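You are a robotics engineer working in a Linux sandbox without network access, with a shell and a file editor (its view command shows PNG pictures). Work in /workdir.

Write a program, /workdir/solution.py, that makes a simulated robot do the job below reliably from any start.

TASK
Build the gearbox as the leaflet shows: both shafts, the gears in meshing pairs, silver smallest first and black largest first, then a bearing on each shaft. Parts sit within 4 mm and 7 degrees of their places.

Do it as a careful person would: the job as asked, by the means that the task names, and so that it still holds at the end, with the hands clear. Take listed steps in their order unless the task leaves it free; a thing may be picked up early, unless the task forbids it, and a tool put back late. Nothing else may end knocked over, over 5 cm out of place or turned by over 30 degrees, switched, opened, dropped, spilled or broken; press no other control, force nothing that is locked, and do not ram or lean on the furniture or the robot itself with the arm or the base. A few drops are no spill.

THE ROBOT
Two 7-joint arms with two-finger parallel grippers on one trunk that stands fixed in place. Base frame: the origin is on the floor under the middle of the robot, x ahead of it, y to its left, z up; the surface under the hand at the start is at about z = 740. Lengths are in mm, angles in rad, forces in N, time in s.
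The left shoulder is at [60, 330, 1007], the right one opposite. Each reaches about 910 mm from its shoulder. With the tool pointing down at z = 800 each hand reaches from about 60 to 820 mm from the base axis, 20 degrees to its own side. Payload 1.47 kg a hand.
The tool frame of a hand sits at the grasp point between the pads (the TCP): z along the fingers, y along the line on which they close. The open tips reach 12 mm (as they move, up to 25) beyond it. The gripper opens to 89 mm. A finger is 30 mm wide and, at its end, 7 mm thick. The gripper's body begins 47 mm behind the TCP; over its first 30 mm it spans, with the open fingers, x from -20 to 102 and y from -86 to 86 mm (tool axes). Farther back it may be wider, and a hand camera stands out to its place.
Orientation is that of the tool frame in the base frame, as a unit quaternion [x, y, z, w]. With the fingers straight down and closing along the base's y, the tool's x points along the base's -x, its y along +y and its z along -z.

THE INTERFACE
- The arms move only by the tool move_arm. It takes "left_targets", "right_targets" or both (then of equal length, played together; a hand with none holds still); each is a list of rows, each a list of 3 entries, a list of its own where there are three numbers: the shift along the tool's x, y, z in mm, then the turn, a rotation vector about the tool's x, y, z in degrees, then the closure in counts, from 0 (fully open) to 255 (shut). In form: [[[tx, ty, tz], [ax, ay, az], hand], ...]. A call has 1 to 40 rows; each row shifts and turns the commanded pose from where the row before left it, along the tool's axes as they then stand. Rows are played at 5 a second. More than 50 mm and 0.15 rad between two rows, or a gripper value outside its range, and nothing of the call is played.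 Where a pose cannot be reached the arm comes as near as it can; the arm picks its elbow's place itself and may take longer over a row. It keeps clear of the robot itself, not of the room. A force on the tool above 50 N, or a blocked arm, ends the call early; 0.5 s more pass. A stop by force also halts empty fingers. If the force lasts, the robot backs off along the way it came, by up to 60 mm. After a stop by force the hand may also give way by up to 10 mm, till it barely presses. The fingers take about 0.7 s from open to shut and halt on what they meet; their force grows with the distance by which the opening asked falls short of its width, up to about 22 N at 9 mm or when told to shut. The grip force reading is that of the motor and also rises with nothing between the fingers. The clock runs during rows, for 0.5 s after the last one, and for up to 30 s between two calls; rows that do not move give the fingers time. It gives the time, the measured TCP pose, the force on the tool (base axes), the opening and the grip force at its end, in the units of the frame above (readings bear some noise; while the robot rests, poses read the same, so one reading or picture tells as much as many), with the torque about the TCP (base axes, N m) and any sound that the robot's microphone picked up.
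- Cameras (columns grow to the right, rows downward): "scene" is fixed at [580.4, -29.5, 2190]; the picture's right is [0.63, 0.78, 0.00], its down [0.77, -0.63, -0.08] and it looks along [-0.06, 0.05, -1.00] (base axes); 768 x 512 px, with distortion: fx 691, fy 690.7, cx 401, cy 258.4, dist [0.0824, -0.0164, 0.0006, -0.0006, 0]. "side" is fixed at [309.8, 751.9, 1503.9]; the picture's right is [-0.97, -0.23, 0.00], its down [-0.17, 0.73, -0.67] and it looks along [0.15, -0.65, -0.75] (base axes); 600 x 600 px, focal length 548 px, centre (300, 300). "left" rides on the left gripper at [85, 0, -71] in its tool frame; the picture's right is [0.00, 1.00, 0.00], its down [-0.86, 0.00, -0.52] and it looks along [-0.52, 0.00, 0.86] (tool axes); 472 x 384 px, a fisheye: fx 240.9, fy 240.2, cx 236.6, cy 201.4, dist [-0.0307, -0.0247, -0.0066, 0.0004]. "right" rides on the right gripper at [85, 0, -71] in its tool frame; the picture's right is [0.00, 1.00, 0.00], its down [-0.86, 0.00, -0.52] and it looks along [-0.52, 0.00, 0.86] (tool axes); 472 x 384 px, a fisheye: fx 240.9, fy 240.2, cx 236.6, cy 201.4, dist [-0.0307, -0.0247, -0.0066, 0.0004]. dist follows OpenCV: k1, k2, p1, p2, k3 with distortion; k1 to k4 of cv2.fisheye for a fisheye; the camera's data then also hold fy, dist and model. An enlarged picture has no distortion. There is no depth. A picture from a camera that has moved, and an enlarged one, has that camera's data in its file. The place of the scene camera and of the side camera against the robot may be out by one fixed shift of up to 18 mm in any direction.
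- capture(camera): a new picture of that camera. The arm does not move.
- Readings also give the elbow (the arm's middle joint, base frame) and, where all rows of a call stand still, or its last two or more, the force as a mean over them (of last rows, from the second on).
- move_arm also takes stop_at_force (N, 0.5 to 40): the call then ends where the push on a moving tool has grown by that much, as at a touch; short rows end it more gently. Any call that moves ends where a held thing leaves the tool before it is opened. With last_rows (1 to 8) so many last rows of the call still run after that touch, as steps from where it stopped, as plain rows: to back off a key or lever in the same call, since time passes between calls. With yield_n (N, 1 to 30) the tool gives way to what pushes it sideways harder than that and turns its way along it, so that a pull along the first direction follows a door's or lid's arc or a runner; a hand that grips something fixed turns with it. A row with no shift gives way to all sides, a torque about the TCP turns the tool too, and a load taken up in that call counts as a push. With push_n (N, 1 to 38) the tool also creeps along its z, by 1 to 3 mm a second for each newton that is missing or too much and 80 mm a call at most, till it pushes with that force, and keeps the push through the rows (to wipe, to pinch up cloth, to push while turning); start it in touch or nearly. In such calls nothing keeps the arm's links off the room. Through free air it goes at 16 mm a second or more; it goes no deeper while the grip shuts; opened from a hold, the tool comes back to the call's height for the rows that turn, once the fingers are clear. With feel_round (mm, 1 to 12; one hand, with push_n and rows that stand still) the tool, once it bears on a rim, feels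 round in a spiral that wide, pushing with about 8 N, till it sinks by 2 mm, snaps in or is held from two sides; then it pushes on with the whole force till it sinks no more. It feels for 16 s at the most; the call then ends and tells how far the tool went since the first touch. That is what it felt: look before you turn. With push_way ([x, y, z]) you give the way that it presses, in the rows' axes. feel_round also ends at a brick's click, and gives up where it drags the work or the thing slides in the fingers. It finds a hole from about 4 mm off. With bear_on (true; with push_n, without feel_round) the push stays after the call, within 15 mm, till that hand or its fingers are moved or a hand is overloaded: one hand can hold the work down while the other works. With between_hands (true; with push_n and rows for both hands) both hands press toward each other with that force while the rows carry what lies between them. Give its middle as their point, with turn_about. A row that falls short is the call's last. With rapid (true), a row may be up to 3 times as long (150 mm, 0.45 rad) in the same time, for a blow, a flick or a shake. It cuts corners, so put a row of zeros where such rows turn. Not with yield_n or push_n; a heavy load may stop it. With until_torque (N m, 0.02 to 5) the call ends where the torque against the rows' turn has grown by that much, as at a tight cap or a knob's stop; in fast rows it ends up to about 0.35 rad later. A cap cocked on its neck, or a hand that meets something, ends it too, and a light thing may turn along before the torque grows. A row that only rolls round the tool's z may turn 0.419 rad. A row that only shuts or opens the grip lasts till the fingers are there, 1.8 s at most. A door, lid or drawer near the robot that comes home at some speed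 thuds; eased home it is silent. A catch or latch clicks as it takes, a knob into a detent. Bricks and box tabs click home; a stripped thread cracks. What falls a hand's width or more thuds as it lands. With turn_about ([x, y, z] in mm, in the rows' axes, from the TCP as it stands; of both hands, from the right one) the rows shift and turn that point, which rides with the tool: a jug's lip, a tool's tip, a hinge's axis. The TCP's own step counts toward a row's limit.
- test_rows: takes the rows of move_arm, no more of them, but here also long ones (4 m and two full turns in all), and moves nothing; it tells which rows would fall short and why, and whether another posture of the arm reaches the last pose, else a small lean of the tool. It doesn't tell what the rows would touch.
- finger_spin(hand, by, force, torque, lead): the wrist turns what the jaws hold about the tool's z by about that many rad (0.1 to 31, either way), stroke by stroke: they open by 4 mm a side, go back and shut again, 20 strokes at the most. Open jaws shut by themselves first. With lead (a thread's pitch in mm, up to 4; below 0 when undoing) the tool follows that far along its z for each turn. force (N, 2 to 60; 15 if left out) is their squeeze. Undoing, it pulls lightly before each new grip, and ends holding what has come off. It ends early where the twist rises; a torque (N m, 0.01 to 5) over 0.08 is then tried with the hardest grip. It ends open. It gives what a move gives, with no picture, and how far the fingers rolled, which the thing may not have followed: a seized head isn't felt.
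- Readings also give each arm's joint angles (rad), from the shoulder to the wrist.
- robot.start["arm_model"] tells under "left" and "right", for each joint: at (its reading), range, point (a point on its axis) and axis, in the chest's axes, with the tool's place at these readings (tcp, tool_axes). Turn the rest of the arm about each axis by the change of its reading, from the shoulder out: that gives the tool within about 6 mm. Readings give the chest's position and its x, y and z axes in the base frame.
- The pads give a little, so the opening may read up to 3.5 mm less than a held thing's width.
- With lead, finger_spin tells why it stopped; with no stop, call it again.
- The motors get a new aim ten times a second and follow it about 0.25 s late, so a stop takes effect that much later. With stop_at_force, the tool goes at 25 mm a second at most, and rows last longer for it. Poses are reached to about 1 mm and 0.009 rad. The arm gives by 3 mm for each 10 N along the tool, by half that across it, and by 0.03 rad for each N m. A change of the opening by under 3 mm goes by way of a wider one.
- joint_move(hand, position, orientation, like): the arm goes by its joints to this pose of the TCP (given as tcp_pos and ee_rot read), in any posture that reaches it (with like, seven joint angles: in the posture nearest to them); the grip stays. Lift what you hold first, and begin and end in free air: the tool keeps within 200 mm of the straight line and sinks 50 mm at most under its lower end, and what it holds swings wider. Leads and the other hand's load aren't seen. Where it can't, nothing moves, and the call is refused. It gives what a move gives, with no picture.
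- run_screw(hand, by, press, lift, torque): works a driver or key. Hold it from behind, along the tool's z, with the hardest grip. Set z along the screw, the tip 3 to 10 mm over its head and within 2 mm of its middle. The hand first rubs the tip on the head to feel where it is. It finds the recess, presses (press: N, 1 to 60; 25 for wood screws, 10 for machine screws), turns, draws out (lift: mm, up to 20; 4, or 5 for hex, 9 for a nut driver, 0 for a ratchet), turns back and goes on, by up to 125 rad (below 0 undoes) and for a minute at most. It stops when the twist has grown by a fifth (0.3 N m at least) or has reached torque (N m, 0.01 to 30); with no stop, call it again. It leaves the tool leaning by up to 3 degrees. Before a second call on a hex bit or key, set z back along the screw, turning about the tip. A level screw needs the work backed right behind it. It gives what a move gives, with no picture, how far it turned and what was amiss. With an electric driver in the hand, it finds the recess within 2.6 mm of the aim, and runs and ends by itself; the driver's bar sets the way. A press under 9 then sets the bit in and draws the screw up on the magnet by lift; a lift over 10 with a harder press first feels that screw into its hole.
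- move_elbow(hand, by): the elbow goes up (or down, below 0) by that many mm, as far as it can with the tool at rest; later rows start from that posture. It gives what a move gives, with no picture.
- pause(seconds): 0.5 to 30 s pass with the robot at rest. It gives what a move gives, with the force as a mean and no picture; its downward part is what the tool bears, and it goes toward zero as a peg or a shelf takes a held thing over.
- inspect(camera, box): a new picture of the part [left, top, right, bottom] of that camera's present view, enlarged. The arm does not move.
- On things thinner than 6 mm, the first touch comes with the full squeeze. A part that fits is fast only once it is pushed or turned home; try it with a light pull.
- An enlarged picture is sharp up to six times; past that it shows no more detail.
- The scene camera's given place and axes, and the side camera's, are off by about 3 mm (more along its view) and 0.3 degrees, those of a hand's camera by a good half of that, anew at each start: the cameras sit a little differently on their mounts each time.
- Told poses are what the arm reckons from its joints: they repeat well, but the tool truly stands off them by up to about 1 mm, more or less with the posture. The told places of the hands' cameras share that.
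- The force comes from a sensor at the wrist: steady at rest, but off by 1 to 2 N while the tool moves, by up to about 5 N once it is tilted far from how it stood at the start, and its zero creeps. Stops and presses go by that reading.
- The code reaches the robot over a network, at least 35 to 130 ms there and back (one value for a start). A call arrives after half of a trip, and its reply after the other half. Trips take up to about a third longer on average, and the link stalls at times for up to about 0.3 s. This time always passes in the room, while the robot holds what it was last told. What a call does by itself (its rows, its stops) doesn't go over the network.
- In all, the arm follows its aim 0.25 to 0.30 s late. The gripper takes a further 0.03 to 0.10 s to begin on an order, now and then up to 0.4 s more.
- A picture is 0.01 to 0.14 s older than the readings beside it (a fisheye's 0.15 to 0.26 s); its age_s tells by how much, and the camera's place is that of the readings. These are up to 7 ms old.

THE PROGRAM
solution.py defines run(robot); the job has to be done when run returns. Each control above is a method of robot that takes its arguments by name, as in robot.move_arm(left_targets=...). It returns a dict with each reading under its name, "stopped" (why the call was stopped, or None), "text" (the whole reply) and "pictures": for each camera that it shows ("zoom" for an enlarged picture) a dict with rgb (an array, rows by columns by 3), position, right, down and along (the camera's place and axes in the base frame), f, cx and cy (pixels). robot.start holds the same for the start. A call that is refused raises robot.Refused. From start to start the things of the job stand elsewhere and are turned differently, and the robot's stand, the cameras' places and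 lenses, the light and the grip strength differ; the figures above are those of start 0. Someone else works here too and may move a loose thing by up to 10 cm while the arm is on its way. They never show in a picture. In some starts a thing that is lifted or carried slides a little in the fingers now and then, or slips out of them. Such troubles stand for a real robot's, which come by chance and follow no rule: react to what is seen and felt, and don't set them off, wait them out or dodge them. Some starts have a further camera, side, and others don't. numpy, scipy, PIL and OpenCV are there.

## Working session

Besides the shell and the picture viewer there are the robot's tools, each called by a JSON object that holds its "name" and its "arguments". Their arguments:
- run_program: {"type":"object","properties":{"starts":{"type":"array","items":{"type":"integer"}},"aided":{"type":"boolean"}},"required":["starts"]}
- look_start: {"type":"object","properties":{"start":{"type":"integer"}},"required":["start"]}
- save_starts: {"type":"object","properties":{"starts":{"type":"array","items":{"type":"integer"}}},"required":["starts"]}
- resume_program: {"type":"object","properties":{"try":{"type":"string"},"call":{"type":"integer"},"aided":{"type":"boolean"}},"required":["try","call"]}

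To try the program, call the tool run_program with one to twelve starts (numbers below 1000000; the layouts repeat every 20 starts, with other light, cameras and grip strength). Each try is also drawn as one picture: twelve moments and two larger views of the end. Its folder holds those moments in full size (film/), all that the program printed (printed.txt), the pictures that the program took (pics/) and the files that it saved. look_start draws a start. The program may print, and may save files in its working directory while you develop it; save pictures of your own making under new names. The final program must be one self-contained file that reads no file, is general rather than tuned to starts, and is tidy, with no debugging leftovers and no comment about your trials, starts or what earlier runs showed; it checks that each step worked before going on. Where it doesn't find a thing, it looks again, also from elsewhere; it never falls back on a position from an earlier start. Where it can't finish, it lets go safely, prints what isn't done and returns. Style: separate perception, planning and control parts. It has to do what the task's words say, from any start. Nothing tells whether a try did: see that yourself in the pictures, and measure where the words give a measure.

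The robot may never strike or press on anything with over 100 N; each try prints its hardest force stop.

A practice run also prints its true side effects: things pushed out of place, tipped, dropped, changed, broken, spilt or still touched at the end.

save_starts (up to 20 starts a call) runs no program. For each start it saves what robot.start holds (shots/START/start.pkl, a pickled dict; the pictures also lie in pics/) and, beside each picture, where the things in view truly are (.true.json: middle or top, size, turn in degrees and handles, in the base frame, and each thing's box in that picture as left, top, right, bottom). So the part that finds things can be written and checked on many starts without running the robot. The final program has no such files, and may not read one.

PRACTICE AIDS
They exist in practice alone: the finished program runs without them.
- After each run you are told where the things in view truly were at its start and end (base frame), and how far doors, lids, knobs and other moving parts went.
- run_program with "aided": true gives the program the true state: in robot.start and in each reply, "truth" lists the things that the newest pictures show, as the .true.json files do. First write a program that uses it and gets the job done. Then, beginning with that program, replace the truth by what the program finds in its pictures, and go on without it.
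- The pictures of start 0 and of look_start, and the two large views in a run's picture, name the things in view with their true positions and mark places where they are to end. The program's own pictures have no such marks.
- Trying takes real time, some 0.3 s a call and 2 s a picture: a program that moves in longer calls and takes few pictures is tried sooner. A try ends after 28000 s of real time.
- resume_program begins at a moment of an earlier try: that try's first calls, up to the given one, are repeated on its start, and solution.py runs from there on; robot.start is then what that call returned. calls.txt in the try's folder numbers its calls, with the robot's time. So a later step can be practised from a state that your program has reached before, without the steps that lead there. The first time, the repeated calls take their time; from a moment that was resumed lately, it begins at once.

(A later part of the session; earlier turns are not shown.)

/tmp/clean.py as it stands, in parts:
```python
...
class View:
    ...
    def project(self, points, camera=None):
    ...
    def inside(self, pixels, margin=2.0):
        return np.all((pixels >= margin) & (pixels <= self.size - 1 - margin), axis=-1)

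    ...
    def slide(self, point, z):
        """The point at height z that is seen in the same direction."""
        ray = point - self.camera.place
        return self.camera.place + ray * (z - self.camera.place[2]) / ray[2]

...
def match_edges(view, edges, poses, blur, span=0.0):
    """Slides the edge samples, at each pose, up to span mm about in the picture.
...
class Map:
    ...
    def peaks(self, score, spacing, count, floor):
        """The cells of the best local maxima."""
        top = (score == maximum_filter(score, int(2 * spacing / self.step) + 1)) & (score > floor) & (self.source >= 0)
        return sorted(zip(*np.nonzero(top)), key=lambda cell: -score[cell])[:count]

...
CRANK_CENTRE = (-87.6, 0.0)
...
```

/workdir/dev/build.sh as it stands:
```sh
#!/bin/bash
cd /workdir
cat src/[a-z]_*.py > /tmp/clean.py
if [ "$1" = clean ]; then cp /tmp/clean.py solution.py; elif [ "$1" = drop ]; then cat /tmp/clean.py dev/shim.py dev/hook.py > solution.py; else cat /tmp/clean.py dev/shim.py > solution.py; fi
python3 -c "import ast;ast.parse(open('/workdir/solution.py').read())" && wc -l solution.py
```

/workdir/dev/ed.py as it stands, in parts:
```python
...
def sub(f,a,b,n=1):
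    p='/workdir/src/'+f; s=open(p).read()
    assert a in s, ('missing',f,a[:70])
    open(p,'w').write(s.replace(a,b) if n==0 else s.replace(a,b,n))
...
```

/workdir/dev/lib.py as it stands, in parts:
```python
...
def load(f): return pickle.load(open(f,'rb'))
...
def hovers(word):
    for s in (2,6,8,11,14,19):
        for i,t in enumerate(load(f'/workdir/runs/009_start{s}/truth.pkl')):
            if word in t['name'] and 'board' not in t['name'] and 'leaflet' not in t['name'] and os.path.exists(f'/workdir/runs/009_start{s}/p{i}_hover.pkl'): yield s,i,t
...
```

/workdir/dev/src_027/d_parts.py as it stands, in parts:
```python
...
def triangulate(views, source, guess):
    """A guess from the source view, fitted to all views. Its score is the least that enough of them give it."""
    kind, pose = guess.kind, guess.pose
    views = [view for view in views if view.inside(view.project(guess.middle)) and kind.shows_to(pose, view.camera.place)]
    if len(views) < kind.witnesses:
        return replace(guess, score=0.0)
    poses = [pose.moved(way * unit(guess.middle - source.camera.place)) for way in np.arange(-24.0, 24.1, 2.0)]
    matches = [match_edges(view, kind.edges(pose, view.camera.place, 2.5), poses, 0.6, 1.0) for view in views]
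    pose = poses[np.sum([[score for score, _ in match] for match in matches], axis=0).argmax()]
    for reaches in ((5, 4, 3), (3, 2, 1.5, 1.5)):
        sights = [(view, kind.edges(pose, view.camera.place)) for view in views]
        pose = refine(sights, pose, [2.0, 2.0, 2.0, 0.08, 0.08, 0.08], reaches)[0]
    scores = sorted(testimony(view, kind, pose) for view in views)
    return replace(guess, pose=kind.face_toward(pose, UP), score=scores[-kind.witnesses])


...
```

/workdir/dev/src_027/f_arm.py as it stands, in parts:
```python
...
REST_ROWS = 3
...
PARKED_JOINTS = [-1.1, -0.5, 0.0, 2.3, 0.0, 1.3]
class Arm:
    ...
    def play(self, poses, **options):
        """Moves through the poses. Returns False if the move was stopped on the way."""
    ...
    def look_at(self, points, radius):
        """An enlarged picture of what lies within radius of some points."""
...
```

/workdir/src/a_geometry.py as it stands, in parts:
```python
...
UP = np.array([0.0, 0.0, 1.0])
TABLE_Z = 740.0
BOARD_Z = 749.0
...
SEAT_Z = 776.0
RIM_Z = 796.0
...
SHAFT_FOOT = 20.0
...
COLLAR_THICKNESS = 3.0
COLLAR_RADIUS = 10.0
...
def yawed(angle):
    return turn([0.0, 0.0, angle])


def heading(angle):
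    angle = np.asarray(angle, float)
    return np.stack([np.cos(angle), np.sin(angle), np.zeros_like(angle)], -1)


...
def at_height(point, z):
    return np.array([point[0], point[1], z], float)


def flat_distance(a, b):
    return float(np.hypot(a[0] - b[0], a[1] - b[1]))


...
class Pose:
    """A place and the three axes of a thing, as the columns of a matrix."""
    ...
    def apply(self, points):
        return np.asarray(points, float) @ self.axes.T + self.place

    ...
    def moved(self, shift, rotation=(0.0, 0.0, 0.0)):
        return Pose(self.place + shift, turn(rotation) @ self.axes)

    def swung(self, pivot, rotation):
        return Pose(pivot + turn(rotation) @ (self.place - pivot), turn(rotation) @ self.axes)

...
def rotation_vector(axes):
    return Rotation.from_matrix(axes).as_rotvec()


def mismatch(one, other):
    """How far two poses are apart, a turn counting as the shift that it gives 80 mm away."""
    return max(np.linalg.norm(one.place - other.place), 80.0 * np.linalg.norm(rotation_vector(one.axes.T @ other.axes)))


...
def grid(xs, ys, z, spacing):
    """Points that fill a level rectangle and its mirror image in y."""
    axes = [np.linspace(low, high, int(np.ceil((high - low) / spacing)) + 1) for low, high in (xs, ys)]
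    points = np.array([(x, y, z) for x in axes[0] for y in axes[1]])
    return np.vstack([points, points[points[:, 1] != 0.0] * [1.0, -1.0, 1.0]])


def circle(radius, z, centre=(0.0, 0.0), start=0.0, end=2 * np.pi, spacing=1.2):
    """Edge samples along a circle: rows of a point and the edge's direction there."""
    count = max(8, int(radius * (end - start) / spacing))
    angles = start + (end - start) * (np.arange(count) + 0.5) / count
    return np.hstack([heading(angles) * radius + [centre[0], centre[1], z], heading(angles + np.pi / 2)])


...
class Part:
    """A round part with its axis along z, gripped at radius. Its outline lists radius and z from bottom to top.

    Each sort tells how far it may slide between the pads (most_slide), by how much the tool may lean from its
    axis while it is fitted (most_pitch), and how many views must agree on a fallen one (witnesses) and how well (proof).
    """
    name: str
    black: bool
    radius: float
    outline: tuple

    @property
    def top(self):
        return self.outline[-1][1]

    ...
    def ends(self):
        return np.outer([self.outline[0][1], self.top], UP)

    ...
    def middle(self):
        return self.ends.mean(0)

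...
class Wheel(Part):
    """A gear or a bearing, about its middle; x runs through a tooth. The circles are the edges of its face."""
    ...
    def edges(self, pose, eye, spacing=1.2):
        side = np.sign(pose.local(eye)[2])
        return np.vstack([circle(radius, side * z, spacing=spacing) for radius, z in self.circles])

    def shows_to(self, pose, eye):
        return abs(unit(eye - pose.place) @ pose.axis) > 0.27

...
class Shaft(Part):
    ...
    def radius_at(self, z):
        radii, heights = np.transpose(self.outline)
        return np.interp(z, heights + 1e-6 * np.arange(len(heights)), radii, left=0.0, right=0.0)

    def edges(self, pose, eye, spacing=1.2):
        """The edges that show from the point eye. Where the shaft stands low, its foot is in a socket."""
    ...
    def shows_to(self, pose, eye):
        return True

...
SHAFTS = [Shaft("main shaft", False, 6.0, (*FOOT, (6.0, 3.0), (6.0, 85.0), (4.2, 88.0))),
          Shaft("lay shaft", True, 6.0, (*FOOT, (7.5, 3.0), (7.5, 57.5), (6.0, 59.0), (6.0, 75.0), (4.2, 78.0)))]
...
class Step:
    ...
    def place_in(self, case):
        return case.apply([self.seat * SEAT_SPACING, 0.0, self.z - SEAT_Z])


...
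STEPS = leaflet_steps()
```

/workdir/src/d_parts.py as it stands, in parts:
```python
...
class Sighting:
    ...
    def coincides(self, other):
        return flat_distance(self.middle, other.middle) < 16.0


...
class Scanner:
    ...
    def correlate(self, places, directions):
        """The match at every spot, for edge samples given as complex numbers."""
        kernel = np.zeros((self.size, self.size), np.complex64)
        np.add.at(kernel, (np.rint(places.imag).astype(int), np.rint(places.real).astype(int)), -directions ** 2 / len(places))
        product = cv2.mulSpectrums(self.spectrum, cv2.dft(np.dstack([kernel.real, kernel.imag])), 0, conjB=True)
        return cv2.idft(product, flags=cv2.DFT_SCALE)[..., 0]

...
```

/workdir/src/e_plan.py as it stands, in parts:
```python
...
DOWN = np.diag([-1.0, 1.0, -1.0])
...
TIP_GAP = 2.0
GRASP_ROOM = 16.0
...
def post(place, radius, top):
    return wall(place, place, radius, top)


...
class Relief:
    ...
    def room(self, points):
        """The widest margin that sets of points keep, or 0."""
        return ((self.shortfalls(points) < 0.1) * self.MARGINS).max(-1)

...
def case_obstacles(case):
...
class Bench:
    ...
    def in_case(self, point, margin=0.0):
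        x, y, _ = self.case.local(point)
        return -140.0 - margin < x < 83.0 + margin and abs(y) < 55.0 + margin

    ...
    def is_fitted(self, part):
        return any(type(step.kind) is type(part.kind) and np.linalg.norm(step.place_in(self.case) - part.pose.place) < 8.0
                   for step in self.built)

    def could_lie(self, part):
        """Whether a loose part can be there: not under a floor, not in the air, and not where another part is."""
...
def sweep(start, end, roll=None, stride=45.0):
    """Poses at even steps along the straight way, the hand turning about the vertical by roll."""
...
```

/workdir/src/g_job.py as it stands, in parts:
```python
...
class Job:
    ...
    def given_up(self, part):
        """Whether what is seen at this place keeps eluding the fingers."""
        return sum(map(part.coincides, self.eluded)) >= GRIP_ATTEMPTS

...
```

```bash
cd /workdir; awk 'length>120 {print FILENAME":"FNR":"length": "$0}' src/*.py
```

```text
src/a_geometry.py:149:121:     axis while it is fitted (most_pitch), and how many views must agree on a fallen one (witnesses) and how well (proof).
src/a_geometry.py:260:121:     return Wheel(name, black, teeth + 2.0, ((hub, -7.0), (crest, -5.0), (crest, 5.0), (hub, 7.0)), tuple(circles), teeth)
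src/a_geometry.py:268:121: FOOT = ((4.8, -SHAFT_FOOT), (6.0, 1.5 - SHAFT_FOOT), (6.0, 0.0), (COLLAR_RADIUS, 0.0), (COLLAR_RADIUS, COLLAR_THICKNESS))
src/d_parts.py:146:126:         self.distance, self.size = np.linalg.norm(point - eye), cv2.getOptimalDFTSize(int(2 * (radius + margin) * self.SCALE))
src/d_parts.py:158:127:         np.add.at(kernel, (np.rint(places.imag).astype(int), np.rint(places.real).astype(int)), -directions ** 2 / len(places))
src/d_parts.py:172:133:             score = self.correlate(start * np.exp(1j * roll) * self.distance / distance, np.exp(1j * (roll + np.angle(end - start))))
src/d_parts.py:185:133:     far, near = (np.linalg.norm(view.slide(point, z) - view.camera.place) + share * radius for z, share in zip(heights, (0.6, -0.1)))
src/d_parts.py:196:122:     """How well the edges in one view bear out a part's pose. A wheel must also show its colour, and its teeth or seal."""
src/d_parts.py:205:125:     """A guess from the source view, fitted to the views that show it. Its score is the least that enough of them give it."""
src/d_parts.py:207:122:     views = [view for view in views if view.inside(view.project(guess.middle)) and kind.shows_to(pose, view.camera.place)]
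src/d_parts.py:211:124:     matches = np.array([[score for score, _ in match_edges(view, kind.edges(pose, view.camera.place, 2.5), poses, 0.6, 1.0)]
src/d_parts.py:314:127:         feet += [(score[cell], Pose(chart.points[cell].astype(float), yawed(yaw))) for cell in chart.peaks(score, 30, 2, 0.15)]
src/d_parts.py:318:130:     sheet = np.linspace(*np.reshape(corners, (2, 2, 3)).mean(1), 12)[1:-1, None] + np.outer(np.linspace(-195, 195, 20), [0, 1, 0])
src/d_parts.py:321:122:         for score, pose in match_edges(view, outline, [foot.moved(y * foot.axes[:, 1]) for y in (0, -50, 50)], 2.5, 25.0):
src/e_plan.py:33:137:                       *(grid((-15, 15), (inner, outer + 7.5 + 0.15 * back), tip - back, 15.0) for back in (6.0, 12.0, 18.0, 25.0, 32.0)),
src/e_plan.py:97:121:     chamber = [[*CRANK_CENTRE, 0.0] + 49.0 * heading(angle) for angle in np.linspace(0.0, 2 * np.pi, 20, endpoint=False)]
src/e_plan.py:110:123:                  TABLE_Z + height * min(1.0, (1.1 * x + 7.0) / depth) + 2.0) for x in np.geomspace(40.0, 220.0, 14) - 40.0]
src/e_plan.py:116:121:         return [post(point, 7.5 if kind.black else 6.0, point[2] + COLLAR_RADIUS * np.sin(pose.tilt)) for point in spine]
src/e_plan.py:156:123:         return [SEAT_Z, RIM_Z] + sorted({step.z + rise for step in self.built if step in STEPS[2:] for rise in (5.0, 7.0)})
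src/e_plan.py:159:122:         return any(type(step.kind) is type(part.kind) and np.linalg.norm(step.place_in(self.case) - part.pose.place) < 8.0
src/e_plan.py:169:125:         skin = pose.apply(np.vstack([circle(kind.radius, z, spacing=4.0)[:, :3] for z in np.linspace(*kind.ends[:, 2], 16)]))
src/e_plan.py:173:124:         taken = self.is_fitted(part) or any(part.coincides(other) for other in self.loose if other.kind not in (None, kind))
src/e_plan.py:201:121:         return sorted((part for part in self.loose if part.kind is kind or not part.close_up), key=promise, reverse=True)
src/e_plan.py:206:127:     return [(cost + weight * sum(np.exp(-(mismatch(pose, old) / 60.0) ** 2) for old in tried), pose) for cost, pose in options]
src/e_plan.py:252:127:                 yield axes, pose.place - 7.0 * np.sin(2 * pitch) * axes[:, 0], (least, -1.5 - 0.45 * kind.radius * slant), cost
src/e_plan.py:291:123:                 free = relief.room(places[:, :, None] + hand[hand[:, 2] + places[..., 2].min() < relief.highest + TIP_GAP])
src/e_plan.py:293:125:                 options = [(total.min(), place[total.argmin()]) for total, place in zip(totals, places) if total.min() < 1e3]
src/e_plan.py:296:121:                         options = [(total + doubt * roughness(place + pads @ axes.T), place) for total, place in options]
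src/e_plan.py:418:131:             tool = Pose(place - [back, 0.0, 0.0] - aside * heading(yaw), yawed(yaw) @ DOWN).swung(place - 100.0 * UP, lean * hinge)
src/e_plan.py:421:122:                 hovers.append((20.0 / room + back * (0.1 + 0.2 * np.cos(yaw)) ** 2 + 0.1 * back + 30.0 * abs(lean), tool))
src/e_plan.py:468:123:         return np.vstack([pose.apply(hand), pose.apply(rims) - (load.most_slide - 6.0) * UP]) if load else pose.apply(hand)
src/e_plan.py:471:123:         rise, fall = (Pose(at_height(pose.place, max(height + higher, pose.place[2])), pose.axes) for pose in (start, end))
src/f_arm.py:66:125:         return {f"{self.side}_targets": [[step.place.tolist(), np.degrees(rotation_vector(step.axes)).tolist(), self.closure]
src/f_arm.py:116:138:         self.play([self.aim] * 6 + sweep(self.aim, self.aim.moved(shift), stride=2.5) + [self.aim.moved(shift)] * REST_ROWS, push_n=force)
src/f_arm.py:151:121:         """A cost for a pose that folds the arm tightly, crowds the other arm, or stretches the arm when it is raised."""
src/f_arm.py:204:127:         position, orientation, joints = (self.reading[f"{self.side}_{name}"] for name in ("tcp_pos", "ee_rot", "joint angles"))
src/g_job.py:55:130:             failures = sum(failed is arm and flat_distance(where, end) < 40.0 for failed, where in self.unreached for end in ends)
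src/g_job.py:98:121:         """Looks over the whole bench with the arms out of the way. Returns where it has changed since the first look."""
src/g_job.py:161:125:         """Looks at a place from several sides for a part in any attitude. Returns the part and a picture, if it is there."""
src/g_job.py:175:122:         parts = [part for part in parts if part.score >= kind.proof and bench.could_lie(part) and not self.given_up(part)]
src/g_job.py:186:123:             views = [self.arm.look_at(at_height(place, BOARD_Z) + [x, y, 0.0], 95.0) for x in (-70, 70) for y in (-70, 70)]
src/g_job.py:418:122:         if failures % 2 and isinstance(step.kind, Shaft) and part.pose.tilt > 1.3 and not self.bench.in_case(part.middle):
```

```bash
cd /workdir; cp -r src dev/src_029; python3 - <<'E'
exec(open('dev/ed.py').read())
A,D,P,F,G='a_geometry.py','d_parts.py','e_plan.py','f_arm.py','g_job.py'
sub(A,"""    Each sort tells how far it may slide between the pads (most_slide), by how much the tool may lean from its
    axis while it is fitted (most_pitch), and how many views must agree on a fallen one (witnesses) and how well (proof).
""","""    Each sort tells how far it may slide between the pads (most_slide), by how much the tool may lean
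    from its axis while it is fitted (most_pitch), and how many views must agree on a fallen one
    (witnesses) and how well (proof).
""")
sub(A,"    return Wheel(name, black, teeth + 2.0, ((hub, -7.0), (crest, -5.0), (crest, 5.0), (hub, 7.0)), tuple(circles), teeth)",
"    outline = (hub, -7.0), (crest, -5.0), (crest, 5.0), (hub, 7.0)\n    return Wheel(name, black, teeth + 2.0, outline, tuple(circles), teeth)")
sub(A,"FOOT = ((4.8, -SHAFT_FOOT), (6.0, 1.5 - SHAFT_FOOT), (6.0, 0.0), (COLLAR_RADIUS, 0.0), (COLLAR_RADIUS, COLLAR_THICKNESS))",
"FOOT = ((4.8, -SHAFT_FOOT), (6.0, 1.5 - SHAFT_FOOT), (6.0, 0.0),\n        (COLLAR_RADIUS, 0.0), (COLLAR_RADIUS, COLLAR_THICKNESS))")
sub(D,"        self.distance, self.size = np.linalg.norm(point - eye), cv2.getOptimalDFTSize(int(2 * (radius + margin) * self.SCALE))",
"        self.distance = np.linalg.norm(point - eye)\n        self.size = cv2.getOptimalDFTSize(int(2 * (radius + margin) * self.SCALE))")
sub(D,"        np.add.at(kernel, (np.rint(places.imag).astype(int), np.rint(places.real).astype(int)), -directions ** 2 / len(places))",
"        cells = np.rint(places.imag).astype(int), np.rint(places.real).astype(int)\n        np.add.at(kernel, cells, -directions ** 2 / len(places))")
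sub(D,"            score = self.correlate(start * np.exp(1j * roll) * self.distance / distance, np.exp(1j * (roll + np.angle(end - start))))",
"            score = self.correlate(start * np.exp(1j * roll) * self.distance / distance,\n                                   np.exp(1j * (roll + np.angle(end - start))))")
sub(D,"    far, near = (np.linalg.norm(view.slide(point, z) - view.camera.place) + share * radius for z, share in zip(heights, (0.6, -0.1)))",
"    far, near = (np.linalg.norm(view.slide(point, z) - view.camera.place) + share * radius\n                 for z, share in zip(heights, (0.6, -0.1)))")
sub(D,"How well the edges in one view bear out a part's pose. A wheel must also show its colour, and its teeth or seal.","How well the edges in one view bear out a part's pose. A wheel must also show its colour and teeth or seal.")
sub(D,"A guess from the source view, fitted to the views that show it. Its score is the least that enough of them give it.","A guess from the source view, fitted to the views that show it. Its score is the least that enough give it.")
sub(D,"    views = [view for view in views if view.inside(view.project(guess.middle)) and kind.shows_to(pose, view.camera.place)]",
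"    views = [view for view in views\n             if view.inside(view.project(guess.middle)) and kind.shows_to(pose, view.camera.place)]")
sub(D,"""    matches = np.array([[score for score, _ in match_edges(view, kind.edges(pose, view.camera.place, 2.5), poses, 0.6, 1.0)]
                        for view in views])
    best = matches.sum(0).argmax()
    pose, clear = poses[best], matches[:, best] >= min(0.2, np.sort(matches[:, best])[-kind.witnesses])
""","""    matches = [match_edges(view, kind.edges(pose, view.camera.place, 2.5), poses, 0.6, 1.0) for view in views]
    support = np.array([[score for score, _ in match] for match in matches]).T
    best = support.sum(1).argmax()
    pose, clear = poses[best], support[best] >= min(0.2, np.sort(support[best])[-kind.witnesses])
""")
sub(D,"        feet += [(score[cell], Pose(chart.points[cell].astype(float), yawed(yaw))) for cell in chart.peaks(score, 30, 2, 0.15)]",
"        feet += [(score[cell], Pose(chart.points[cell].astype(float), yawed(yaw)))\n                 for cell in chart.peaks(score, 30, 2, 0.15)]")
sub(D,"    sheet = np.linspace(*np.reshape(corners, (2, 2, 3)).mean(1), 12)[1:-1, None] + np.outer(np.linspace(-195, 195, 20), [0, 1, 0])",
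"    spine = np.linspace(*np.reshape(corners, (2, 2, 3)).mean(1), 12)[1:-1]\n    sheet = spine[:, None] + np.outer(np.linspace(-195, 195, 20), [0, 1, 0])")
sub(D,"        for score, pose in match_edges(view, outline, [foot.moved(y * foot.axes[:, 1]) for y in (0, -50, 50)], 2.5, 25.0):",
"        poses = [foot.moved(y * foot.axes[:, 1]) for y in (0, -50, 50)]\n        for score, pose in match_edges(view, outline, poses, 2.5, 25.0):")
sub(P,"                      *(grid((-15, 15), (inner, outer + 7.5 + 0.15 * back), tip - back, 15.0) for back in (6.0, 12.0, 18.0, 25.0, 32.0)),",
"                      *(grid((-15, 15), (inner, outer + 7.5 + 0.15 * back), tip - back, 15.0)\n                        for back in (6.0, 12.0, 18.0, 25.0, 32.0)),")
sub(P,"    chamber = [[*CRANK_CENTRE, 0.0] + 49.0 * heading(angle) for angle in np.linspace(0.0, 2 * np.pi, 20, endpoint=False)]",
"    chamber = [*CRANK_CENTRE, 0.0] + 49.0 * heading(np.linspace(0.0, 2 * np.pi, 20, endpoint=False))")
sub(P,"                 TABLE_Z + height * min(1.0, (1.1 * x + 7.0) / depth) + 2.0) for x in np.geomspace(40.0, 220.0, 14) - 40.0]",
"                 TABLE_Z + height * min(1.0, (1.1 * x + 7.0) / depth) + 2.0)\n            for x in np.geomspace(40.0, 220.0, 14) - 40.0]")
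sub(P,"        return [post(point, 7.5 if kind.black else 6.0, point[2] + COLLAR_RADIUS * np.sin(pose.tilt)) for point in spine]",
"        radius = float(kind.radius_at(kind.middle[2]))\n        return [post(point, radius, point[2] + COLLAR_RADIUS * np.sin(pose.tilt)) for point in spine]")
sub(P,"        return [SEAT_Z, RIM_Z] + sorted({step.z + rise for step in self.built if step in STEPS[2:] for rise in (5.0, 7.0)})",
"        faces = {step.z + rise for step in self.built if isinstance(step.kind, Wheel) for rise in (5.0, 7.0)}\n        return [SEAT_Z, RIM_Z] + sorted(faces)")
sub(P,"""        return any(type(step.kind) is type(part.kind) and np.linalg.norm(step.place_in(self.case) - part.pose.place) < 8.0
                   for step in self.built)""","""        return any(np.linalg.norm(step.place_in(self.case) - part.pose.place) < 8.0
                   for step in self.built if type(step.kind) is type(part.kind))""")
sub(P,"        skin = pose.apply(np.vstack([circle(kind.radius, z, spacing=4.0)[:, :3] for z in np.linspace(*kind.ends[:, 2], 16)]))",
"        rings = [circle(kind.radius, z, spacing=4.0)[:, :3] for z in np.linspace(*kind.ends[:, 2], 16)]\n        skin = pose.apply(np.vstack(rings))")
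sub(P,"        taken = self.is_fitted(part) or any(part.coincides(other) for other in self.loose if other.kind not in (None, kind))\n        return lowest > floor - 3.0 and borne and not pierced and not taken",
"        taken = any(part.coincides(other) for other in self.loose if other.kind not in (None, kind))\n        return lowest > floor - 3.0 and borne and not (pierced or taken or self.is_fitted(part))")
sub(P,"        return sorted((part for part in self.loose if part.kind is kind or not part.close_up), key=promise, reverse=True)",
"        candidates = [part for part in self.loose if part.kind is kind or not part.close_up]\n        return sorted(candidates, key=promise, reverse=True)")
sub(P,"    return [(cost + weight * sum(np.exp(-(mismatch(pose, old) / 60.0) ** 2) for old in tried), pose) for cost, pose in options]",
"    return [(cost + weight * sum(np.exp(-(mismatch(pose, old) / 60.0) ** 2) for old in tried), pose)\n            for cost, pose in options]")
sub(P,"                yield axes, pose.place - 7.0 * np.sin(2 * pitch) * axes[:, 0], (least, -1.5 - 0.45 * kind.radius * slant), cost",
"                point = pose.place - 7.0 * np.sin(2 * pitch) * axes[:, 0]\n                yield axes, point, (least, -1.5 - 0.45 * kind.radius * slant), cost")
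sub(P,"""                free = relief.room(places[:, :, None] + hand[hand[:, 2] + places[..., 2].min() < relief.highest + TIP_GAP])
                totals = costs + 0.8 * (GRASP_ROOM - room) + 20.0 / (free + 1e-9)
                options = [(total.min(), place[total.argmin()]) for total, place in zip(totals, places) if total.min() < 1e3]
                if options:
                    if doubt:
                        options = [(total + doubt * roughness(place + pads @ axes.T), place) for total, place in options]
                    total, place = min(options, key=lambda option: option[0])
""","""                low = hand[:, 2] + places[..., 2].min() < relief.highest + TIP_GAP
                free = relief.room(places[:, :, None] + hand[low])
                totals = costs + 0.8 * (GRASP_ROOM - room) + 20.0 / (free + 1e-9)
                options = [(total.min(), place[total.argmin()])
                           for total, place in zip(totals, places) if total.min() < 1e3]
                if options:
                    if doubt:
                        options = [(total + doubt * roughness(place + pads @ axes.T), place)
                                   for total, place in options]
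                    total, place = min(options, key=lambda option: option[0])
""")
sub(P,"""            tool = Pose(place - [back, 0.0, 0.0] - aside * heading(yaw), yawed(yaw) @ DOWN).swung(place - 100.0 * UP, lean * hinge)
""","""            upright = Pose(place - [back, 0.0, 0.0] - aside * heading(yaw), yawed(yaw) @ DOWN)
            tool = upright.swung(place - 100.0 * UP, lean * hinge)
""")
sub(P,"                hovers.append((20.0 / room + back * (0.1 + 0.2 * np.cos(yaw)) ** 2 + 0.1 * back + 30.0 * abs(lean), tool))",
"                cost = 20.0 / room + back * (0.1 + (0.1 + 0.2 * np.cos(yaw)) ** 2) + 30.0 * abs(lean)\n                hovers.append((cost, tool))")
sub(P,"        return np.vstack([pose.apply(hand), pose.apply(rims) - (load.most_slide - 6.0) * UP]) if load else pose.apply(hand)",
"        points = pose.apply(hand)\n        return np.vstack([points, pose.apply(rims) - (load.most_slide - 6.0) * UP]) if load else points")
sub(P,"        rise, fall = (Pose(at_height(pose.place, max(height + higher, pose.place[2])), pose.axes) for pose in (start, end))",
"        rise, fall = (pose.moved(max(height + higher - pose.place[2], 0.0) * UP) for pose in (start, end))")
sub(F,"""        return {f"{self.side}_targets": [[step.place.tolist(), np.degrees(rotation_vector(step.axes)).tolist(), self.closure]
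                                         for step in steps]}""","""        rows = [[step.place.tolist(), np.degrees(rotation_vector(step.axes)).tolist(), self.closure] for step in steps]
        return {f"{self.side}_targets": rows}""")
sub(F,"        self.play([self.aim] * 6 + sweep(self.aim, self.aim.moved(shift), stride=2.5) + [self.aim.moved(shift)] * REST_ROWS, push_n=force)",
"        end = self.aim.moved(shift)\n        self.play([self.aim] * 6 + sweep(self.aim, end, stride=2.5) + [end] * REST_ROWS, push_n=force)")
sub(F,"A cost for a pose that folds the arm tightly, crowds the other arm, or stretches the arm when it is raised.","A cost for a pose that folds the arm tightly, crowds the other arm, or stretches the arm once raised.")
sub(F,"""        position, orientation, joints = (self.reading[f"{self.side}_{name}"] for name in ("tcp_pos", "ee_rot", "joint angles"))
        with suppress(self.robot.Refused):
            self.reading = self.robot.joint_move(hand=self.side, position=list(position), orientation=list(orientation),
                                                 like=[*PARKED_JOINTS, joints[6]])
""","""        position, orientation = (list(self.reading[f"{self.side}_{name}"]) for name in ("tcp_pos", "ee_rot"))
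        like = [*PARKED_JOINTS, self.reading[f"{self.side}_joint angles"][6]]
        with suppress(self.robot.Refused):
            self.reading = self.robot.joint_move(hand=self.side, position=position, orientation=orientation, like=like)
""")
sub(G,"            failures = sum(failed is arm and flat_distance(where, end) < 40.0 for failed, where in self.unreached for end in ends)",
"            failures = sum(failed is arm and flat_distance(where, end) < 40.0\n                           for failed, where in self.unreached for end in ends)")
sub(G,"Looks over the whole bench with the arms out of the way. Returns where it has changed since the first look.","Looks over the whole bench with the arms out of the way. Returns what has changed since the first look.")
sub(G,"Looks at a place from several sides for a part in any attitude. Returns the part and a picture, if it is there.","Looks at a place from several sides for a part in any attitude. Returns it and a picture, if it is there.")
sub(G,"        parts = [part for part in parts if part.score >= kind.proof and bench.could_lie(part) and not self.given_up(part)]",
"        parts = [part for part in parts\n                 if part.score >= kind.proof and bench.could_lie(part) and not self.given_up(part)]")
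sub(G,"            views = [self.arm.look_at(at_height(place, BOARD_Z) + [x, y, 0.0], 95.0) for x in (-70, 70) for y in (-70, 70)]",
"            quarters = [at_height(place, BOARD_Z) + [x, y, 0.0] for x in (-70, 70) for y in (-70, 70)]\n            views = [self.arm.look_at(quarter, 95.0) for quarter in quarters]")
sub(G,"        if failures % 2 and isinstance(step.kind, Shaft) and part.pose.tilt > 1.3 and not self.bench.in_case(part.middle):",
"        can_roll = isinstance(step.kind, Shaft) and part.pose.tilt > 1.3 and not self.bench.in_case(part.middle)\n        if can_roll and failures % 2:")
E
awk 'length>120 {print FILENAME":"FNR":"length": "$0}' src/*.py; dev/build.sh clean; python3 /tmp/unused.py
python3 - <<'E'
exec(open('/workdir/dev/lib.py').read())
print([float(k.radius_at(k.middle[2])) for k in SHAFTS], np.array(case_obstacles(Pose(np.array([0,0,776.])))).sum())
for f in sorted(glob.glob('/workdir/dev/src_029/[a-z]_*.py')): exec(open(f).read())
print(np.array(case_obstacles(Pose(np.array([0,0,776.])))).sum())
E
cat /tmp/reg0.txt /tmp/reg1.txt | cut -c1-200
```

```text
2127 solution.py
[]
resting_axis {'axis'}
shows_to {'pose', 'eye'}
face_toward {'way'}
state {'view'}
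[]
undefined set()
[6.0, 7.5] 47035.100000000006
47035.100000000006
```

```bash
sleep 560; cat /tmp/reg0.txt /tmp/reg1.txt | cut -c1-200
```

```text
ok   016_start10 lay shaft 20 [ 438.91 -222.84  751.  ] old [ 438.91 -222.84  751.01] 0.48 new [ 438.91 -222.84  751.01] tilt 87 0.48
ok   016_start11 main shaft 27 [ 549.67 -165.81  795.7 ] old [ 549.66 -165.82  795.61] 0.57 new [ 549.66 -165.82  795.61] tilt 0 0.57
ok   016_start12 main shaft 35 [ 456.69 -104.43  804.65] old [ 456.69 -104.44  804.64] 0.56 new [ 456.69 -104.44  804.64] tilt 45 0.56
ok   016_start13 lay shaft 20 [563.6   44.81 796.35] old [563.62  44.85 796.36] 0.58 new [563.62  44.85 796.36] tilt 0 0.58
ok   017_start60 largest black gear 34 [495.05 109.04 792.8 ] old [495.06 109.05 792.8 ] 0.48 new [495.55 109.11 792.94] tilt 6 0.47
ok   021_start73 largest black gear 47 [431.05  19.24 768.99] old [430.96  19.22 768.95] 0.44 new [430.96  19.22 768.95] tilt 90 0.44
ok   021_start79 ball bearing 94 [ 573.02 -280.47  752.89] old [ 573.03 -280.46  752.91] 0.94 new [ 573.03 -280.46  752.91] tilt 34 0.94
ok   022_start17 lay shaft 20 [466.16 -55.4  795.91] old [466.17 -55.4  795.91] 0.64 new [466.17 -55.4  795.91] tilt 0 0.64
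ok   022_start17 smallest silver gear 57 None old [428.98 -18.74 710.13] 0.0 new [428.98 -18.73 710.13] tilt 71 0.0
ok   016_start10 lay shaft 29 [ 438.68 -223.02  750.84] old [ 438.68 -223.02  750.84] 0.53 new [ 438.68 -223.02  750.84] tilt 87 0.53
ok   016_start12 main shaft 18 None old [ 455.   -103.26  803.17] 0.35 new [ 455.08 -103.31  803.36] tilt 46 0.32
ok   016_start12 main shaft 45 [ 468.69 -287.06  758.68] old [ 468.6  -287.03  758.3 ] 0.47 new [ 468.6  -287.03  758.3 ] tilt 87 0.47
ok   016_start13 small silver gear 47 [588.74   9.35 782.97] old [588.56   9.38 783.  ] 0.64 new [588.56   9.37 783.  ] tilt 1 0.64
ok   020_start59 ball bearing 81 [ 571.7  -282.24  752.91] old [ 571.69 -282.23  752.91] 0.91 new [ 571.69 -282.23  752.91] tilt 34 0.91
ok   021_start73 smallest black gear 97 None old [490.67 -57.11 738.81] 0.0 new [490.78 -56.74 738.53] tilt 49 0.0
ok   022_start16 lay shaft 20 [ 526.36 -145.58  759.27] old [ 526.34 -145.58  759.29] 0.54 new [ 526.34 -145.58  759.29] tilt 88 0.54
ok   022_start17 smallest silver gear 40 None old [453.44  27.   831.26] 0.0 new [453.44  27.   831.26] tilt 1 0.0
ok   022_start17 smallest silver gear 61 [ 529.77 -258.52  764.34] old [ 519.79 -337.85  745.58] 0.0 new [ 519.79 -337.85  745.58] tilt 1 0.0
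ok   022_start18 main shaft 41 [ 411.23 -361.96  758.86] old [ 411.25 -361.95  758.87] 0.5 new [ 411.25 -361.95  758.87] tilt 87 0.5
DIFF 022_start18 small black gear 132 None old [ 418.68 -171.61  798.47] 0.43 new [441.15 -79.81 753.4 ] tilt 68 0.0
```

```bash
cd /workdir; dev/build.sh clean; cp -r src dev/src_030; md5sum solution.py
```

```text
2127 solution.py
9ca55d12cbae7d4385c83bbd5f79dd08  solution.py
```

{"name": "run_program", "arguments": {"starts": [100,101,102,103,104,105]}}

```text
start 100: the program ran to its end; ended at 621 s after 380 calls; force stops 0; side effects: none; picture: runs/030_start100/film.png
truly, at the start (base frame, mm): crankcase half middle [502.0, 46.0, 768.0], turned 96.0 degrees; main shaft middle [578.0, 337.0, 805.0], turned -90.0 degrees; smallest silver gear middle [549.0, 449.0, 747.0], turned -105.0 degrees; small silver gear middle [447.0, 362.0, 756.0], turned 7.0 degrees; large silver gear middle [502.0, 266.0, 756.0], turned -139.0 degrees; largest silver gear middle [430.0, 432.0, 747.0], turned -150.0 degrees; ball bearing middle [628.0, 353.0, 751.0], turned 127.0 degrees; lay shaft middle [578.0, -257.0, 800.0], turned -90.0 degrees; largest black gear middle [520.0, -152.0, 756.0], turned 21.0 degrees; large black gear middle [346.0, -49.0, 747.0], turned -143.0 degrees; small black gear middle [500.0, -363.0, 747.0], turned 150.0 degrees; smallest black gear middle [352.0, -333.0, 747.0], turned 151.0 degrees; ball bearing middle [708.0, -276.0, 745.0], turned 25.0 degrees; main shaft board middle [490.0, 295.0, 755.0], turned -90.0 degrees; lay shaft board middle [490.0, -215.0, 755.0], turned -90.0 degrees; pebble middle [612.0, 447.0, 742.0], turned -40.0 degrees
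truly, at the end (base frame, mm): crankcase half middle [502.0, 46.0, 768.0], turned 96.0 degrees; main shaft middle [500.0, 68.0, 810.0], turned -174.0 degrees; smallest silver gear middle [500.0, 68.0, 786.0], turned -110.0 degrees; small silver gear middle [500.0, 69.0, 800.0], turned 8.0 degrees; large silver gear middle [500.0, 69.0, 814.0], turned 59.0 degrees; largest silver gear middle [500.0, 69.0, 828.0], turned -150.0 degrees; ball bearing middle [496.0, 108.0, 840.0], turned 88.0 degrees; lay shaft middle [495.0, 108.0, 805.0], turned 90.0 degrees; largest black gear middle [495.0, 108.0, 786.0], turned 23.0 degrees; large black gear middle [496.0, 108.0, 800.0], turned 117.0 degrees; small black gear middle [495.0, 108.0, 814.0], turned 164.0 degrees; smallest black gear middle [495.0, 108.0, 828.0], turned 148.0 degrees; ball bearing middle [500.0, 68.0, 840.0], turned -48.0 degrees; fallen leaf middle [355.0, 542.0, 742.0], turned -125.0 degrees; fallen leaf middle [420.0, 630.0, 742.0], turned 153.0 degrees
truly, parts that move: choke knob slides from 0 (shut) to 13 (open) mm: 0 at the start, 0 to 0 on the way, 0 at the end; idle screw turns from 0 (shut) to 540 (open) degrees: 180 at the start, 180 to 180 on the way, 180 at the end; throttle lever turns from 0 (shut) to 75 (open) degrees: -0 at the start, -0 to -0 on the way, -0 at the end
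small black gear on the lay seat: the small black gear slipped out of the fingers
ball bearing on the lay seat: the ball bearing does not lie as it was seen
ball bearing on the lay seat: the left arm fell 8 mm short
ball bearing on the lay seat: the left arm fell 4 mm short
The gearbox is built.

start 101: the program ran to its end; ended at 1466 s after 731 calls; force stops 0; side effects: none; picture: runs/030_start101/film.png
truly, at the start (base frame, mm): crankcase half middle [432.0, -43.0, 768.0], turned -86.0 degrees; main shaft middle [528.0, 237.0, 805.0], turned -90.0 degrees; smallest silver gear middle [271.0, 223.0, 747.0], turned 78.0 degrees; small silver gear middle [409.0, 163.0, 756.0], turned 55.0 degrees; large silver gear middle [287.0, -10.0, 747.0], turned -88.0 degrees; largest silver gear middle [471.0, 343.0, 747.0], turned -111.0 degrees; ball bearing middle [602.0, 302.0, 745.0], turned 65.0 degrees; lay shaft middle [542.0, -347.0, 800.0], turned -92.0 degrees; largest black gear middle [463.0, -336.0, 756.0], turned -150.0 degrees; large black gear middle [305.0, -115.0, 747.0], turned 90.0 degrees; small black gear middle [334.0, -356.0, 756.0], turned -34.0 degrees; smallest black gear middle [419.0, -439.0, 747.0], turned 60.0 degrees; ball bearing middle [676.0, -265.0, 745.0], turned 119.0 degrees; main shaft board middle [440.0, 195.0, 755.0], turned -90.0 degrees; lay shaft board middle [456.0, -302.0, 755.0], turned -92.0 degrees; pebble middle [562.0, 347.0, 742.0], turned -40.0 degrees
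truly, at the end (base frame, mm): crankcase half middle [432.0, -43.0, 768.0], turned -86.0 degrees; main shaft middle [433.0, -65.0, 810.0], turned -88.0 degrees; smallest silver gear middle [433.0, -65.0, 786.0], turned 149.0 degrees; small silver gear middle [433.0, -66.0, 800.0], turned 73.0 degrees; large silver gear middle [327.0, 90.0, 747.0], turned 64.0 degrees; largest silver gear middle [471.0, 343.0, 747.0], turned -111.0 degrees; ball bearing middle [602.0, 302.0, 745.0], turned 65.0 degrees; lay shaft middle [437.0, -105.0, 805.0], turned -88.0 degrees; largest black gear middle [437.0, -105.0, 786.0], turned 161.0 degrees; large black gear middle [437.0, -106.0, 800.0], turned 147.0 degrees; small black gear middle [334.0, -356.0, 756.0], turned -34.0 degrees; smallest black gear middle [419.0, -439.0, 747.0], turned 60.0 degrees; ball bearing middle [676.0, -265.0, 745.0], turned 119.0 degrees; fallen leaf middle [370.0, 530.0, 742.0], turned 153.0 degrees; fallen leaf middle [305.0, 442.0, 742.0], turned -125.0 degrees
truly, parts that move: choke knob slides from 0 (shut) to 13 (open) mm: 0 at the start, 0 to 0 on the way, 0 at the end; throttle lever turns from 0 (shut) to 75 (open) degrees: -0 at the start, -0 to -0 on the way, -0 at the end
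main shaft on the main seat: the main shaft slipped out of the fingers
large silver gear on the main seat: the large silver gear slipped out of the fingers
large silver gear on the main seat: the fingers met something on the way to the large silver gear
large silver gear on the main seat: the fingers met something on the way to the large silver gear
large silver gear on the main seat: the fingers met something on the way to the large silver gear
large silver gear on the main seat: the fingers met something on the way to the large silver gear
large silver gear on the main seat: the fingers met something on the way to the large silver gear
Stopped: the large silver gear is nowhere to be found where the fingers can take it
Not done: large silver gear on the main seat, small black gear on the lay seat, largest silver gear on the main seat, smallest black gear on the lay seat, ball bearing on the main seat, ball bearing on the lay seat

start 102: the program ran to its end; ended at 710 s after 411 calls; force stops 0; side effects: none; picture: runs/030_start102/film.png
truly, at the start (base frame, mm): crankcase half middle [391.0, -1.0, 768.0], turned 99.0 degrees; main shaft middle [528.0, 287.0, 805.0], turned -90.0 degrees; smallest silver gear middle [310.0, 339.0, 751.0], turned 148.0 degrees; small silver gear middle [415.0, 176.0, 756.0], turned 86.0 degrees; large silver gear middle [311.0, 236.0, 756.0], turned -161.0 degrees; largest silver gear middle [486.0, 391.0, 747.0], turned 30.0 degrees; ball bearing middle [625.0, 370.0, 745.0], turned 130.0 degrees; lay shaft middle [540.0, -292.0, 800.0], turned -89.0 degrees; largest black gear middle [370.0, -427.0, 747.0], turned -155.0 degrees; large black gear middle [475.0, -286.0, 756.0], turned 117.0 degrees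; small black gear middle [476.0, -395.0, 747.0], turned -103.0 degrees; smallest black gear middle [312.0, -238.0, 752.0], turned 22.0 degrees; ball bearing middle [529.0, 35.0, 745.0], turned 61.0 degrees; main shaft board middle [440.0, 245.0, 755.0], turned -90.0 degrees; lay shaft board middle [452.0, -251.0, 755.0], turned -89.0 degrees; pebble middle [562.0, 397.0, 742.0], turned -40.0 degrees
truly, at the end (base frame, mm): crankcase half middle [391.0, -1.0, 768.0], turned 99.0 degrees; main shaft middle [388.0, 21.0, 810.0], turned -173.0 degrees; smallest silver gear middle [388.0, 21.0, 786.0], turned 76.0 degrees; small silver gear middle [388.0, 21.0, 800.0], turned -82.0 degrees; large silver gear middle [388.0, 21.0, 814.0], turned 146.0 degrees; largest silver gear middle [388.0, 21.0, 828.0], turned 26.0 degrees; ball bearing middle [381.0, 61.0, 840.0], turned 117.0 degrees; lay shaft middle [382.0, 61.0, 805.0], turned 87.0 degrees; largest black gear middle [381.0, 61.0, 786.0], turned -144.0 degrees; large black gear middle [382.0, 60.0, 800.0], turned 77.0 degrees; small black gear middle [381.0, 61.0, 814.0], turned -65.0 degrees; smallest black gear middle [381.0, 61.0, 828.0], turned 119.0 degrees; ball bearing middle [388.0, 21.0, 840.0], turned -59.0 degrees; fallen leaf middle [305.0, 492.0, 742.0], turned -125.0 degrees; fallen leaf middle [370.0, 580.0, 742.0], turned 153.0 degrees
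truly, parts that move: choke knob slides from 0 (shut) to 13 (open) mm: 0 at the start, 0 to 0 on the way, 0 at the end
smallest silver gear on the main seat: the smallest silver gear slipped out of the fingers
smallest silver gear on the main seat: the fingers closed to 0 mm, not on the smallest silver gear
The gearbox is built.

start 103: the program ran to its end; ended at 629 s after 356 calls; force stops 0; side effects: none; picture: runs/030_start103/film.png
truly, at the start (base frame, mm): crankcase half middle [413.0, 58.0, 768.0], turned -93.0 degrees; main shaft middle [478.0, 337.0, 805.0], turned -90.0 degrees; smallest silver gear middle [318.0, 395.0, 747.0], turned 143.0 degrees; small silver gear middle [277.0, 163.0, 747.0], turned -13.0 degrees; large silver gear middle [294.0, 17.0, 747.0], turned -98.0 degrees; largest silver gear middle [324.0, 316.0, 756.0], turned -174.0 degrees; ball bearing middle [538.0, -21.0, 745.0], turned -24.0 degrees; lay shaft middle [474.0, -229.0, 800.0], turned -87.0 degrees; largest black gear middle [336.0, -225.0, 756.0], turned 146.0 degrees; large black gear middle [441.0, -368.0, 747.0], turned 107.0 degrees; small black gear middle [284.0, -98.0, 752.0], turned 13.0 degrees; smallest black gear middle [326.0, -331.0, 747.0], turned -172.0 degrees; ball bearing middle [616.0, -339.0, 745.0], turned 55.0 degrees; lay shaft board middle [384.0, -191.0, 755.0], turned -87.0 degrees; oily cotton waste middle [667.0, -234.0, 756.0]; gearbox leaflet middle [688.0, 191.0, 873.0], turned -94.0 degrees
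truly, at the end (base frame, mm): crankcase half middle [413.0, 58.0, 768.0], turned -93.0 degrees; main shaft middle [412.0, 36.0, 810.0], turned -24.0 degrees; smallest silver gear middle [411.0, 36.0, 786.0], turned 142.0 degrees; small silver gear middle [412.0, 37.0, 800.0], turned -26.0 degrees; large silver gear middle [411.0, 36.0, 814.0], turned -168.0 degrees; largest silver gear middle [412.0, 36.0, 828.0], turned -175.0 degrees; ball bearing middle [411.0, 36.0, 840.0], turned -139.0 degrees; lay shaft middle [410.0, -4.0, 805.0], turned -85.0 degrees; largest black gear middle [410.0, -3.0, 786.0], turned 154.0 degrees; large black gear middle [410.0, -4.0, 800.0], turned 140.0 degrees; small black gear middle [410.0, -4.0, 814.0], turned -162.0 degrees; smallest black gear middle [410.0, -3.0, 828.0], turned 178.0 degrees; ball bearing middle [410.0, -4.0, 840.0], turned -131.0 degrees; fallen leaf middle [255.0, 542.0, 742.0], turned -125.0 degrees; fallen leaf middle [320.0, 630.0, 742.0], turned 153.0 degrees
truly, parts that move: choke knob slides from 0 (shut) to 13 (open) mm: 0 at the start, 0 to 0 on the way, 0 at the end; idle screw turns from 0 (shut) to 540 (open) degrees: 180 at the start, 180 to 180 on the way, 180 at the end; throttle lever turns from 0 (shut) to 75 (open) degrees: -0 at the start, -0 to -0 on the way, -0 at the end
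The gearbox is built.

start 104: the program ran to its end; ended at 678 s after 374 calls; force stops 0; side effects: none; picture: runs/030_start104/film.png
truly, at the start (base frame, mm): crankcase half middle [463.0, -21.0, 768.0], turned -89.0 degrees; main shaft middle [528.0, 311.0, 805.0], turned -77.0 degrees; smallest silver gear middle [325.0, -14.0, 747.0], turned -132.0 degrees; small silver gear middle [469.0, 233.0, 756.0], turned -165.0 degrees; large silver gear middle [340.0, 73.0, 747.0], turned -26.0 degrees; largest silver gear middle [341.0, 303.0, 756.0], turned -21.0 degrees; ball bearing middle [597.0, -61.0, 745.0], turned -59.0 degrees; lay shaft middle [528.0, -307.0, 800.0], turned -90.0 degrees; largest black gear middle [320.0, -92.0, 747.0], turned -157.0 degrees; large black gear middle [301.0, -211.0, 753.0], turned 31.0 degrees; small black gear middle [427.0, -203.0, 756.0], turned 46.0 degrees; smallest black gear middle [336.0, -325.0, 756.0], turned -74.0 degrees; ball bearing middle [681.0, -133.0, 745.0], turned -165.0 degrees; lay shaft board middle [440.0, -265.0, 755.0], turned -90.0 degrees; main shaft board middle [452.0, 250.0, 755.0], turned -77.0 degrees; gearbox leaflet middle [753.0, 136.0, 873.0], turned -94.0 degrees
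truly, at the end (base frame, mm): crankcase half middle [463.0, -21.0, 768.0], turned -89.0 degrees; main shaft middle [463.0, -43.0, 810.0], turned -11.0 degrees; smallest silver gear middle [463.0, -42.0, 786.0], turned 47.0 degrees; small silver gear middle [463.0, -42.0, 800.0], turned -154.0 degrees; large silver gear middle [463.0, -42.0, 814.0], turned 42.0 degrees; largest silver gear middle [463.0, -43.0, 828.0], turned 31.0 degrees; ball bearing middle [464.0, -82.0, 840.0], turned 50.0 degrees; lay shaft middle [464.0, -83.0, 805.0], turned -85.0 degrees; largest black gear middle [464.0, -82.0, 786.0], turned 73.0 degrees; large black gear middle [464.0, -83.0, 800.0], turned -113.0 degrees; small black gear middle [464.0, -82.0, 814.0], turned -122.0 degrees; smallest black gear middle [464.0, -82.0, 828.0], turned -26.0 degrees; ball bearing middle [464.0, -43.0, 840.0], turned 35.0 degrees; fallen leaf middle [305.0, 492.0, 742.0], turned -125.0 degrees; fallen leaf middle [370.0, 580.0, 742.0], turned 153.0 degrees
largest black gear on the lay seat: the largest black gear slipped out of the fingers
large black gear on the lay seat: the large black gear slipped out of the fingers
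The gearbox is built.

start 105: the program ran to its end; ended at 601 s after 356 calls; force stops 0; side effects: none; picture: runs/030_start105/film.png
truly, at the start (base frame, mm): crankcase half middle [410.0, -10.0, 768.0], turned -90.0 degrees; main shaft middle [478.0, 287.0, 805.0], turned -90.0 degrees; smallest silver gear middle [391.0, 273.0, 756.0], turned -151.0 degrees; small silver gear middle [378.0, 379.0, 747.0], turned -67.0 degrees; large silver gear middle [250.0, 98.0, 747.0], turned 3.0 degrees; largest silver gear middle [282.0, 344.0, 751.0], turned 81.0 degrees; ball bearing middle [554.0, 109.0, 745.0], turned 15.0 degrees; lay shaft middle [472.0, -297.0, 800.0], turned -91.0 degrees; largest black gear middle [400.0, -301.0, 756.0], turned -101.0 degrees; large black gear middle [291.0, -43.0, 747.0], turned 33.0 degrees; small black gear middle [412.0, -409.0, 747.0], turned -61.0 degrees; smallest black gear middle [233.0, -303.0, 747.0], turned -65.0 degrees; ball bearing middle [581.0, -177.0, 745.0], turned 166.0 degrees; main shaft board middle [390.0, 245.0, 755.0], turned -90.0 degrees; lay shaft board middle [385.0, -254.0, 755.0], turned -91.0 degrees; pebble middle [512.0, 397.0, 742.0], turned -40.0 degrees
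truly, at the end (base frame, mm): crankcase half middle [410.0, -10.0, 768.0], turned -90.0 degrees; main shaft middle [410.0, -32.0, 810.0], turned -91.0 degrees; smallest silver gear middle [410.0, -32.0, 786.0], turned -153.0 degrees; small silver gear middle [410.0, -32.0, 800.0], turned -66.0 degrees; large silver gear middle [410.0, -32.0, 814.0], turned -136.0 degrees; largest silver gear middle [410.0, -32.0, 828.0], turned -117.0 degrees; ball bearing middle [410.0, -72.0, 840.0], turned 97.0 degrees; lay shaft middle [410.0, -72.0, 805.0], turned -87.0 degrees; largest black gear middle [410.0, -72.0, 786.0], turned -86.0 degrees; large black gear middle [410.0, -72.0, 800.0], turned -55.0 degrees; small black gear middle [410.0, -72.0, 814.0], turned -30.0 degrees; smallest black gear middle [410.0, -72.0, 828.0], turned -147.0 degrees; ball bearing middle [410.0, -32.0, 840.0], turned -24.0 degrees; fallen leaf middle [320.0, 580.0, 742.0], turned 153.0 degrees; fallen leaf middle [255.0, 492.0, 742.0], turned -125.0 degrees
truly, parts that move: choke knob slides from 0 (shut) to 13 (open) mm: 0 at the start, 0 to 0 on the way, 0 at the end
The gearbox is built.
```

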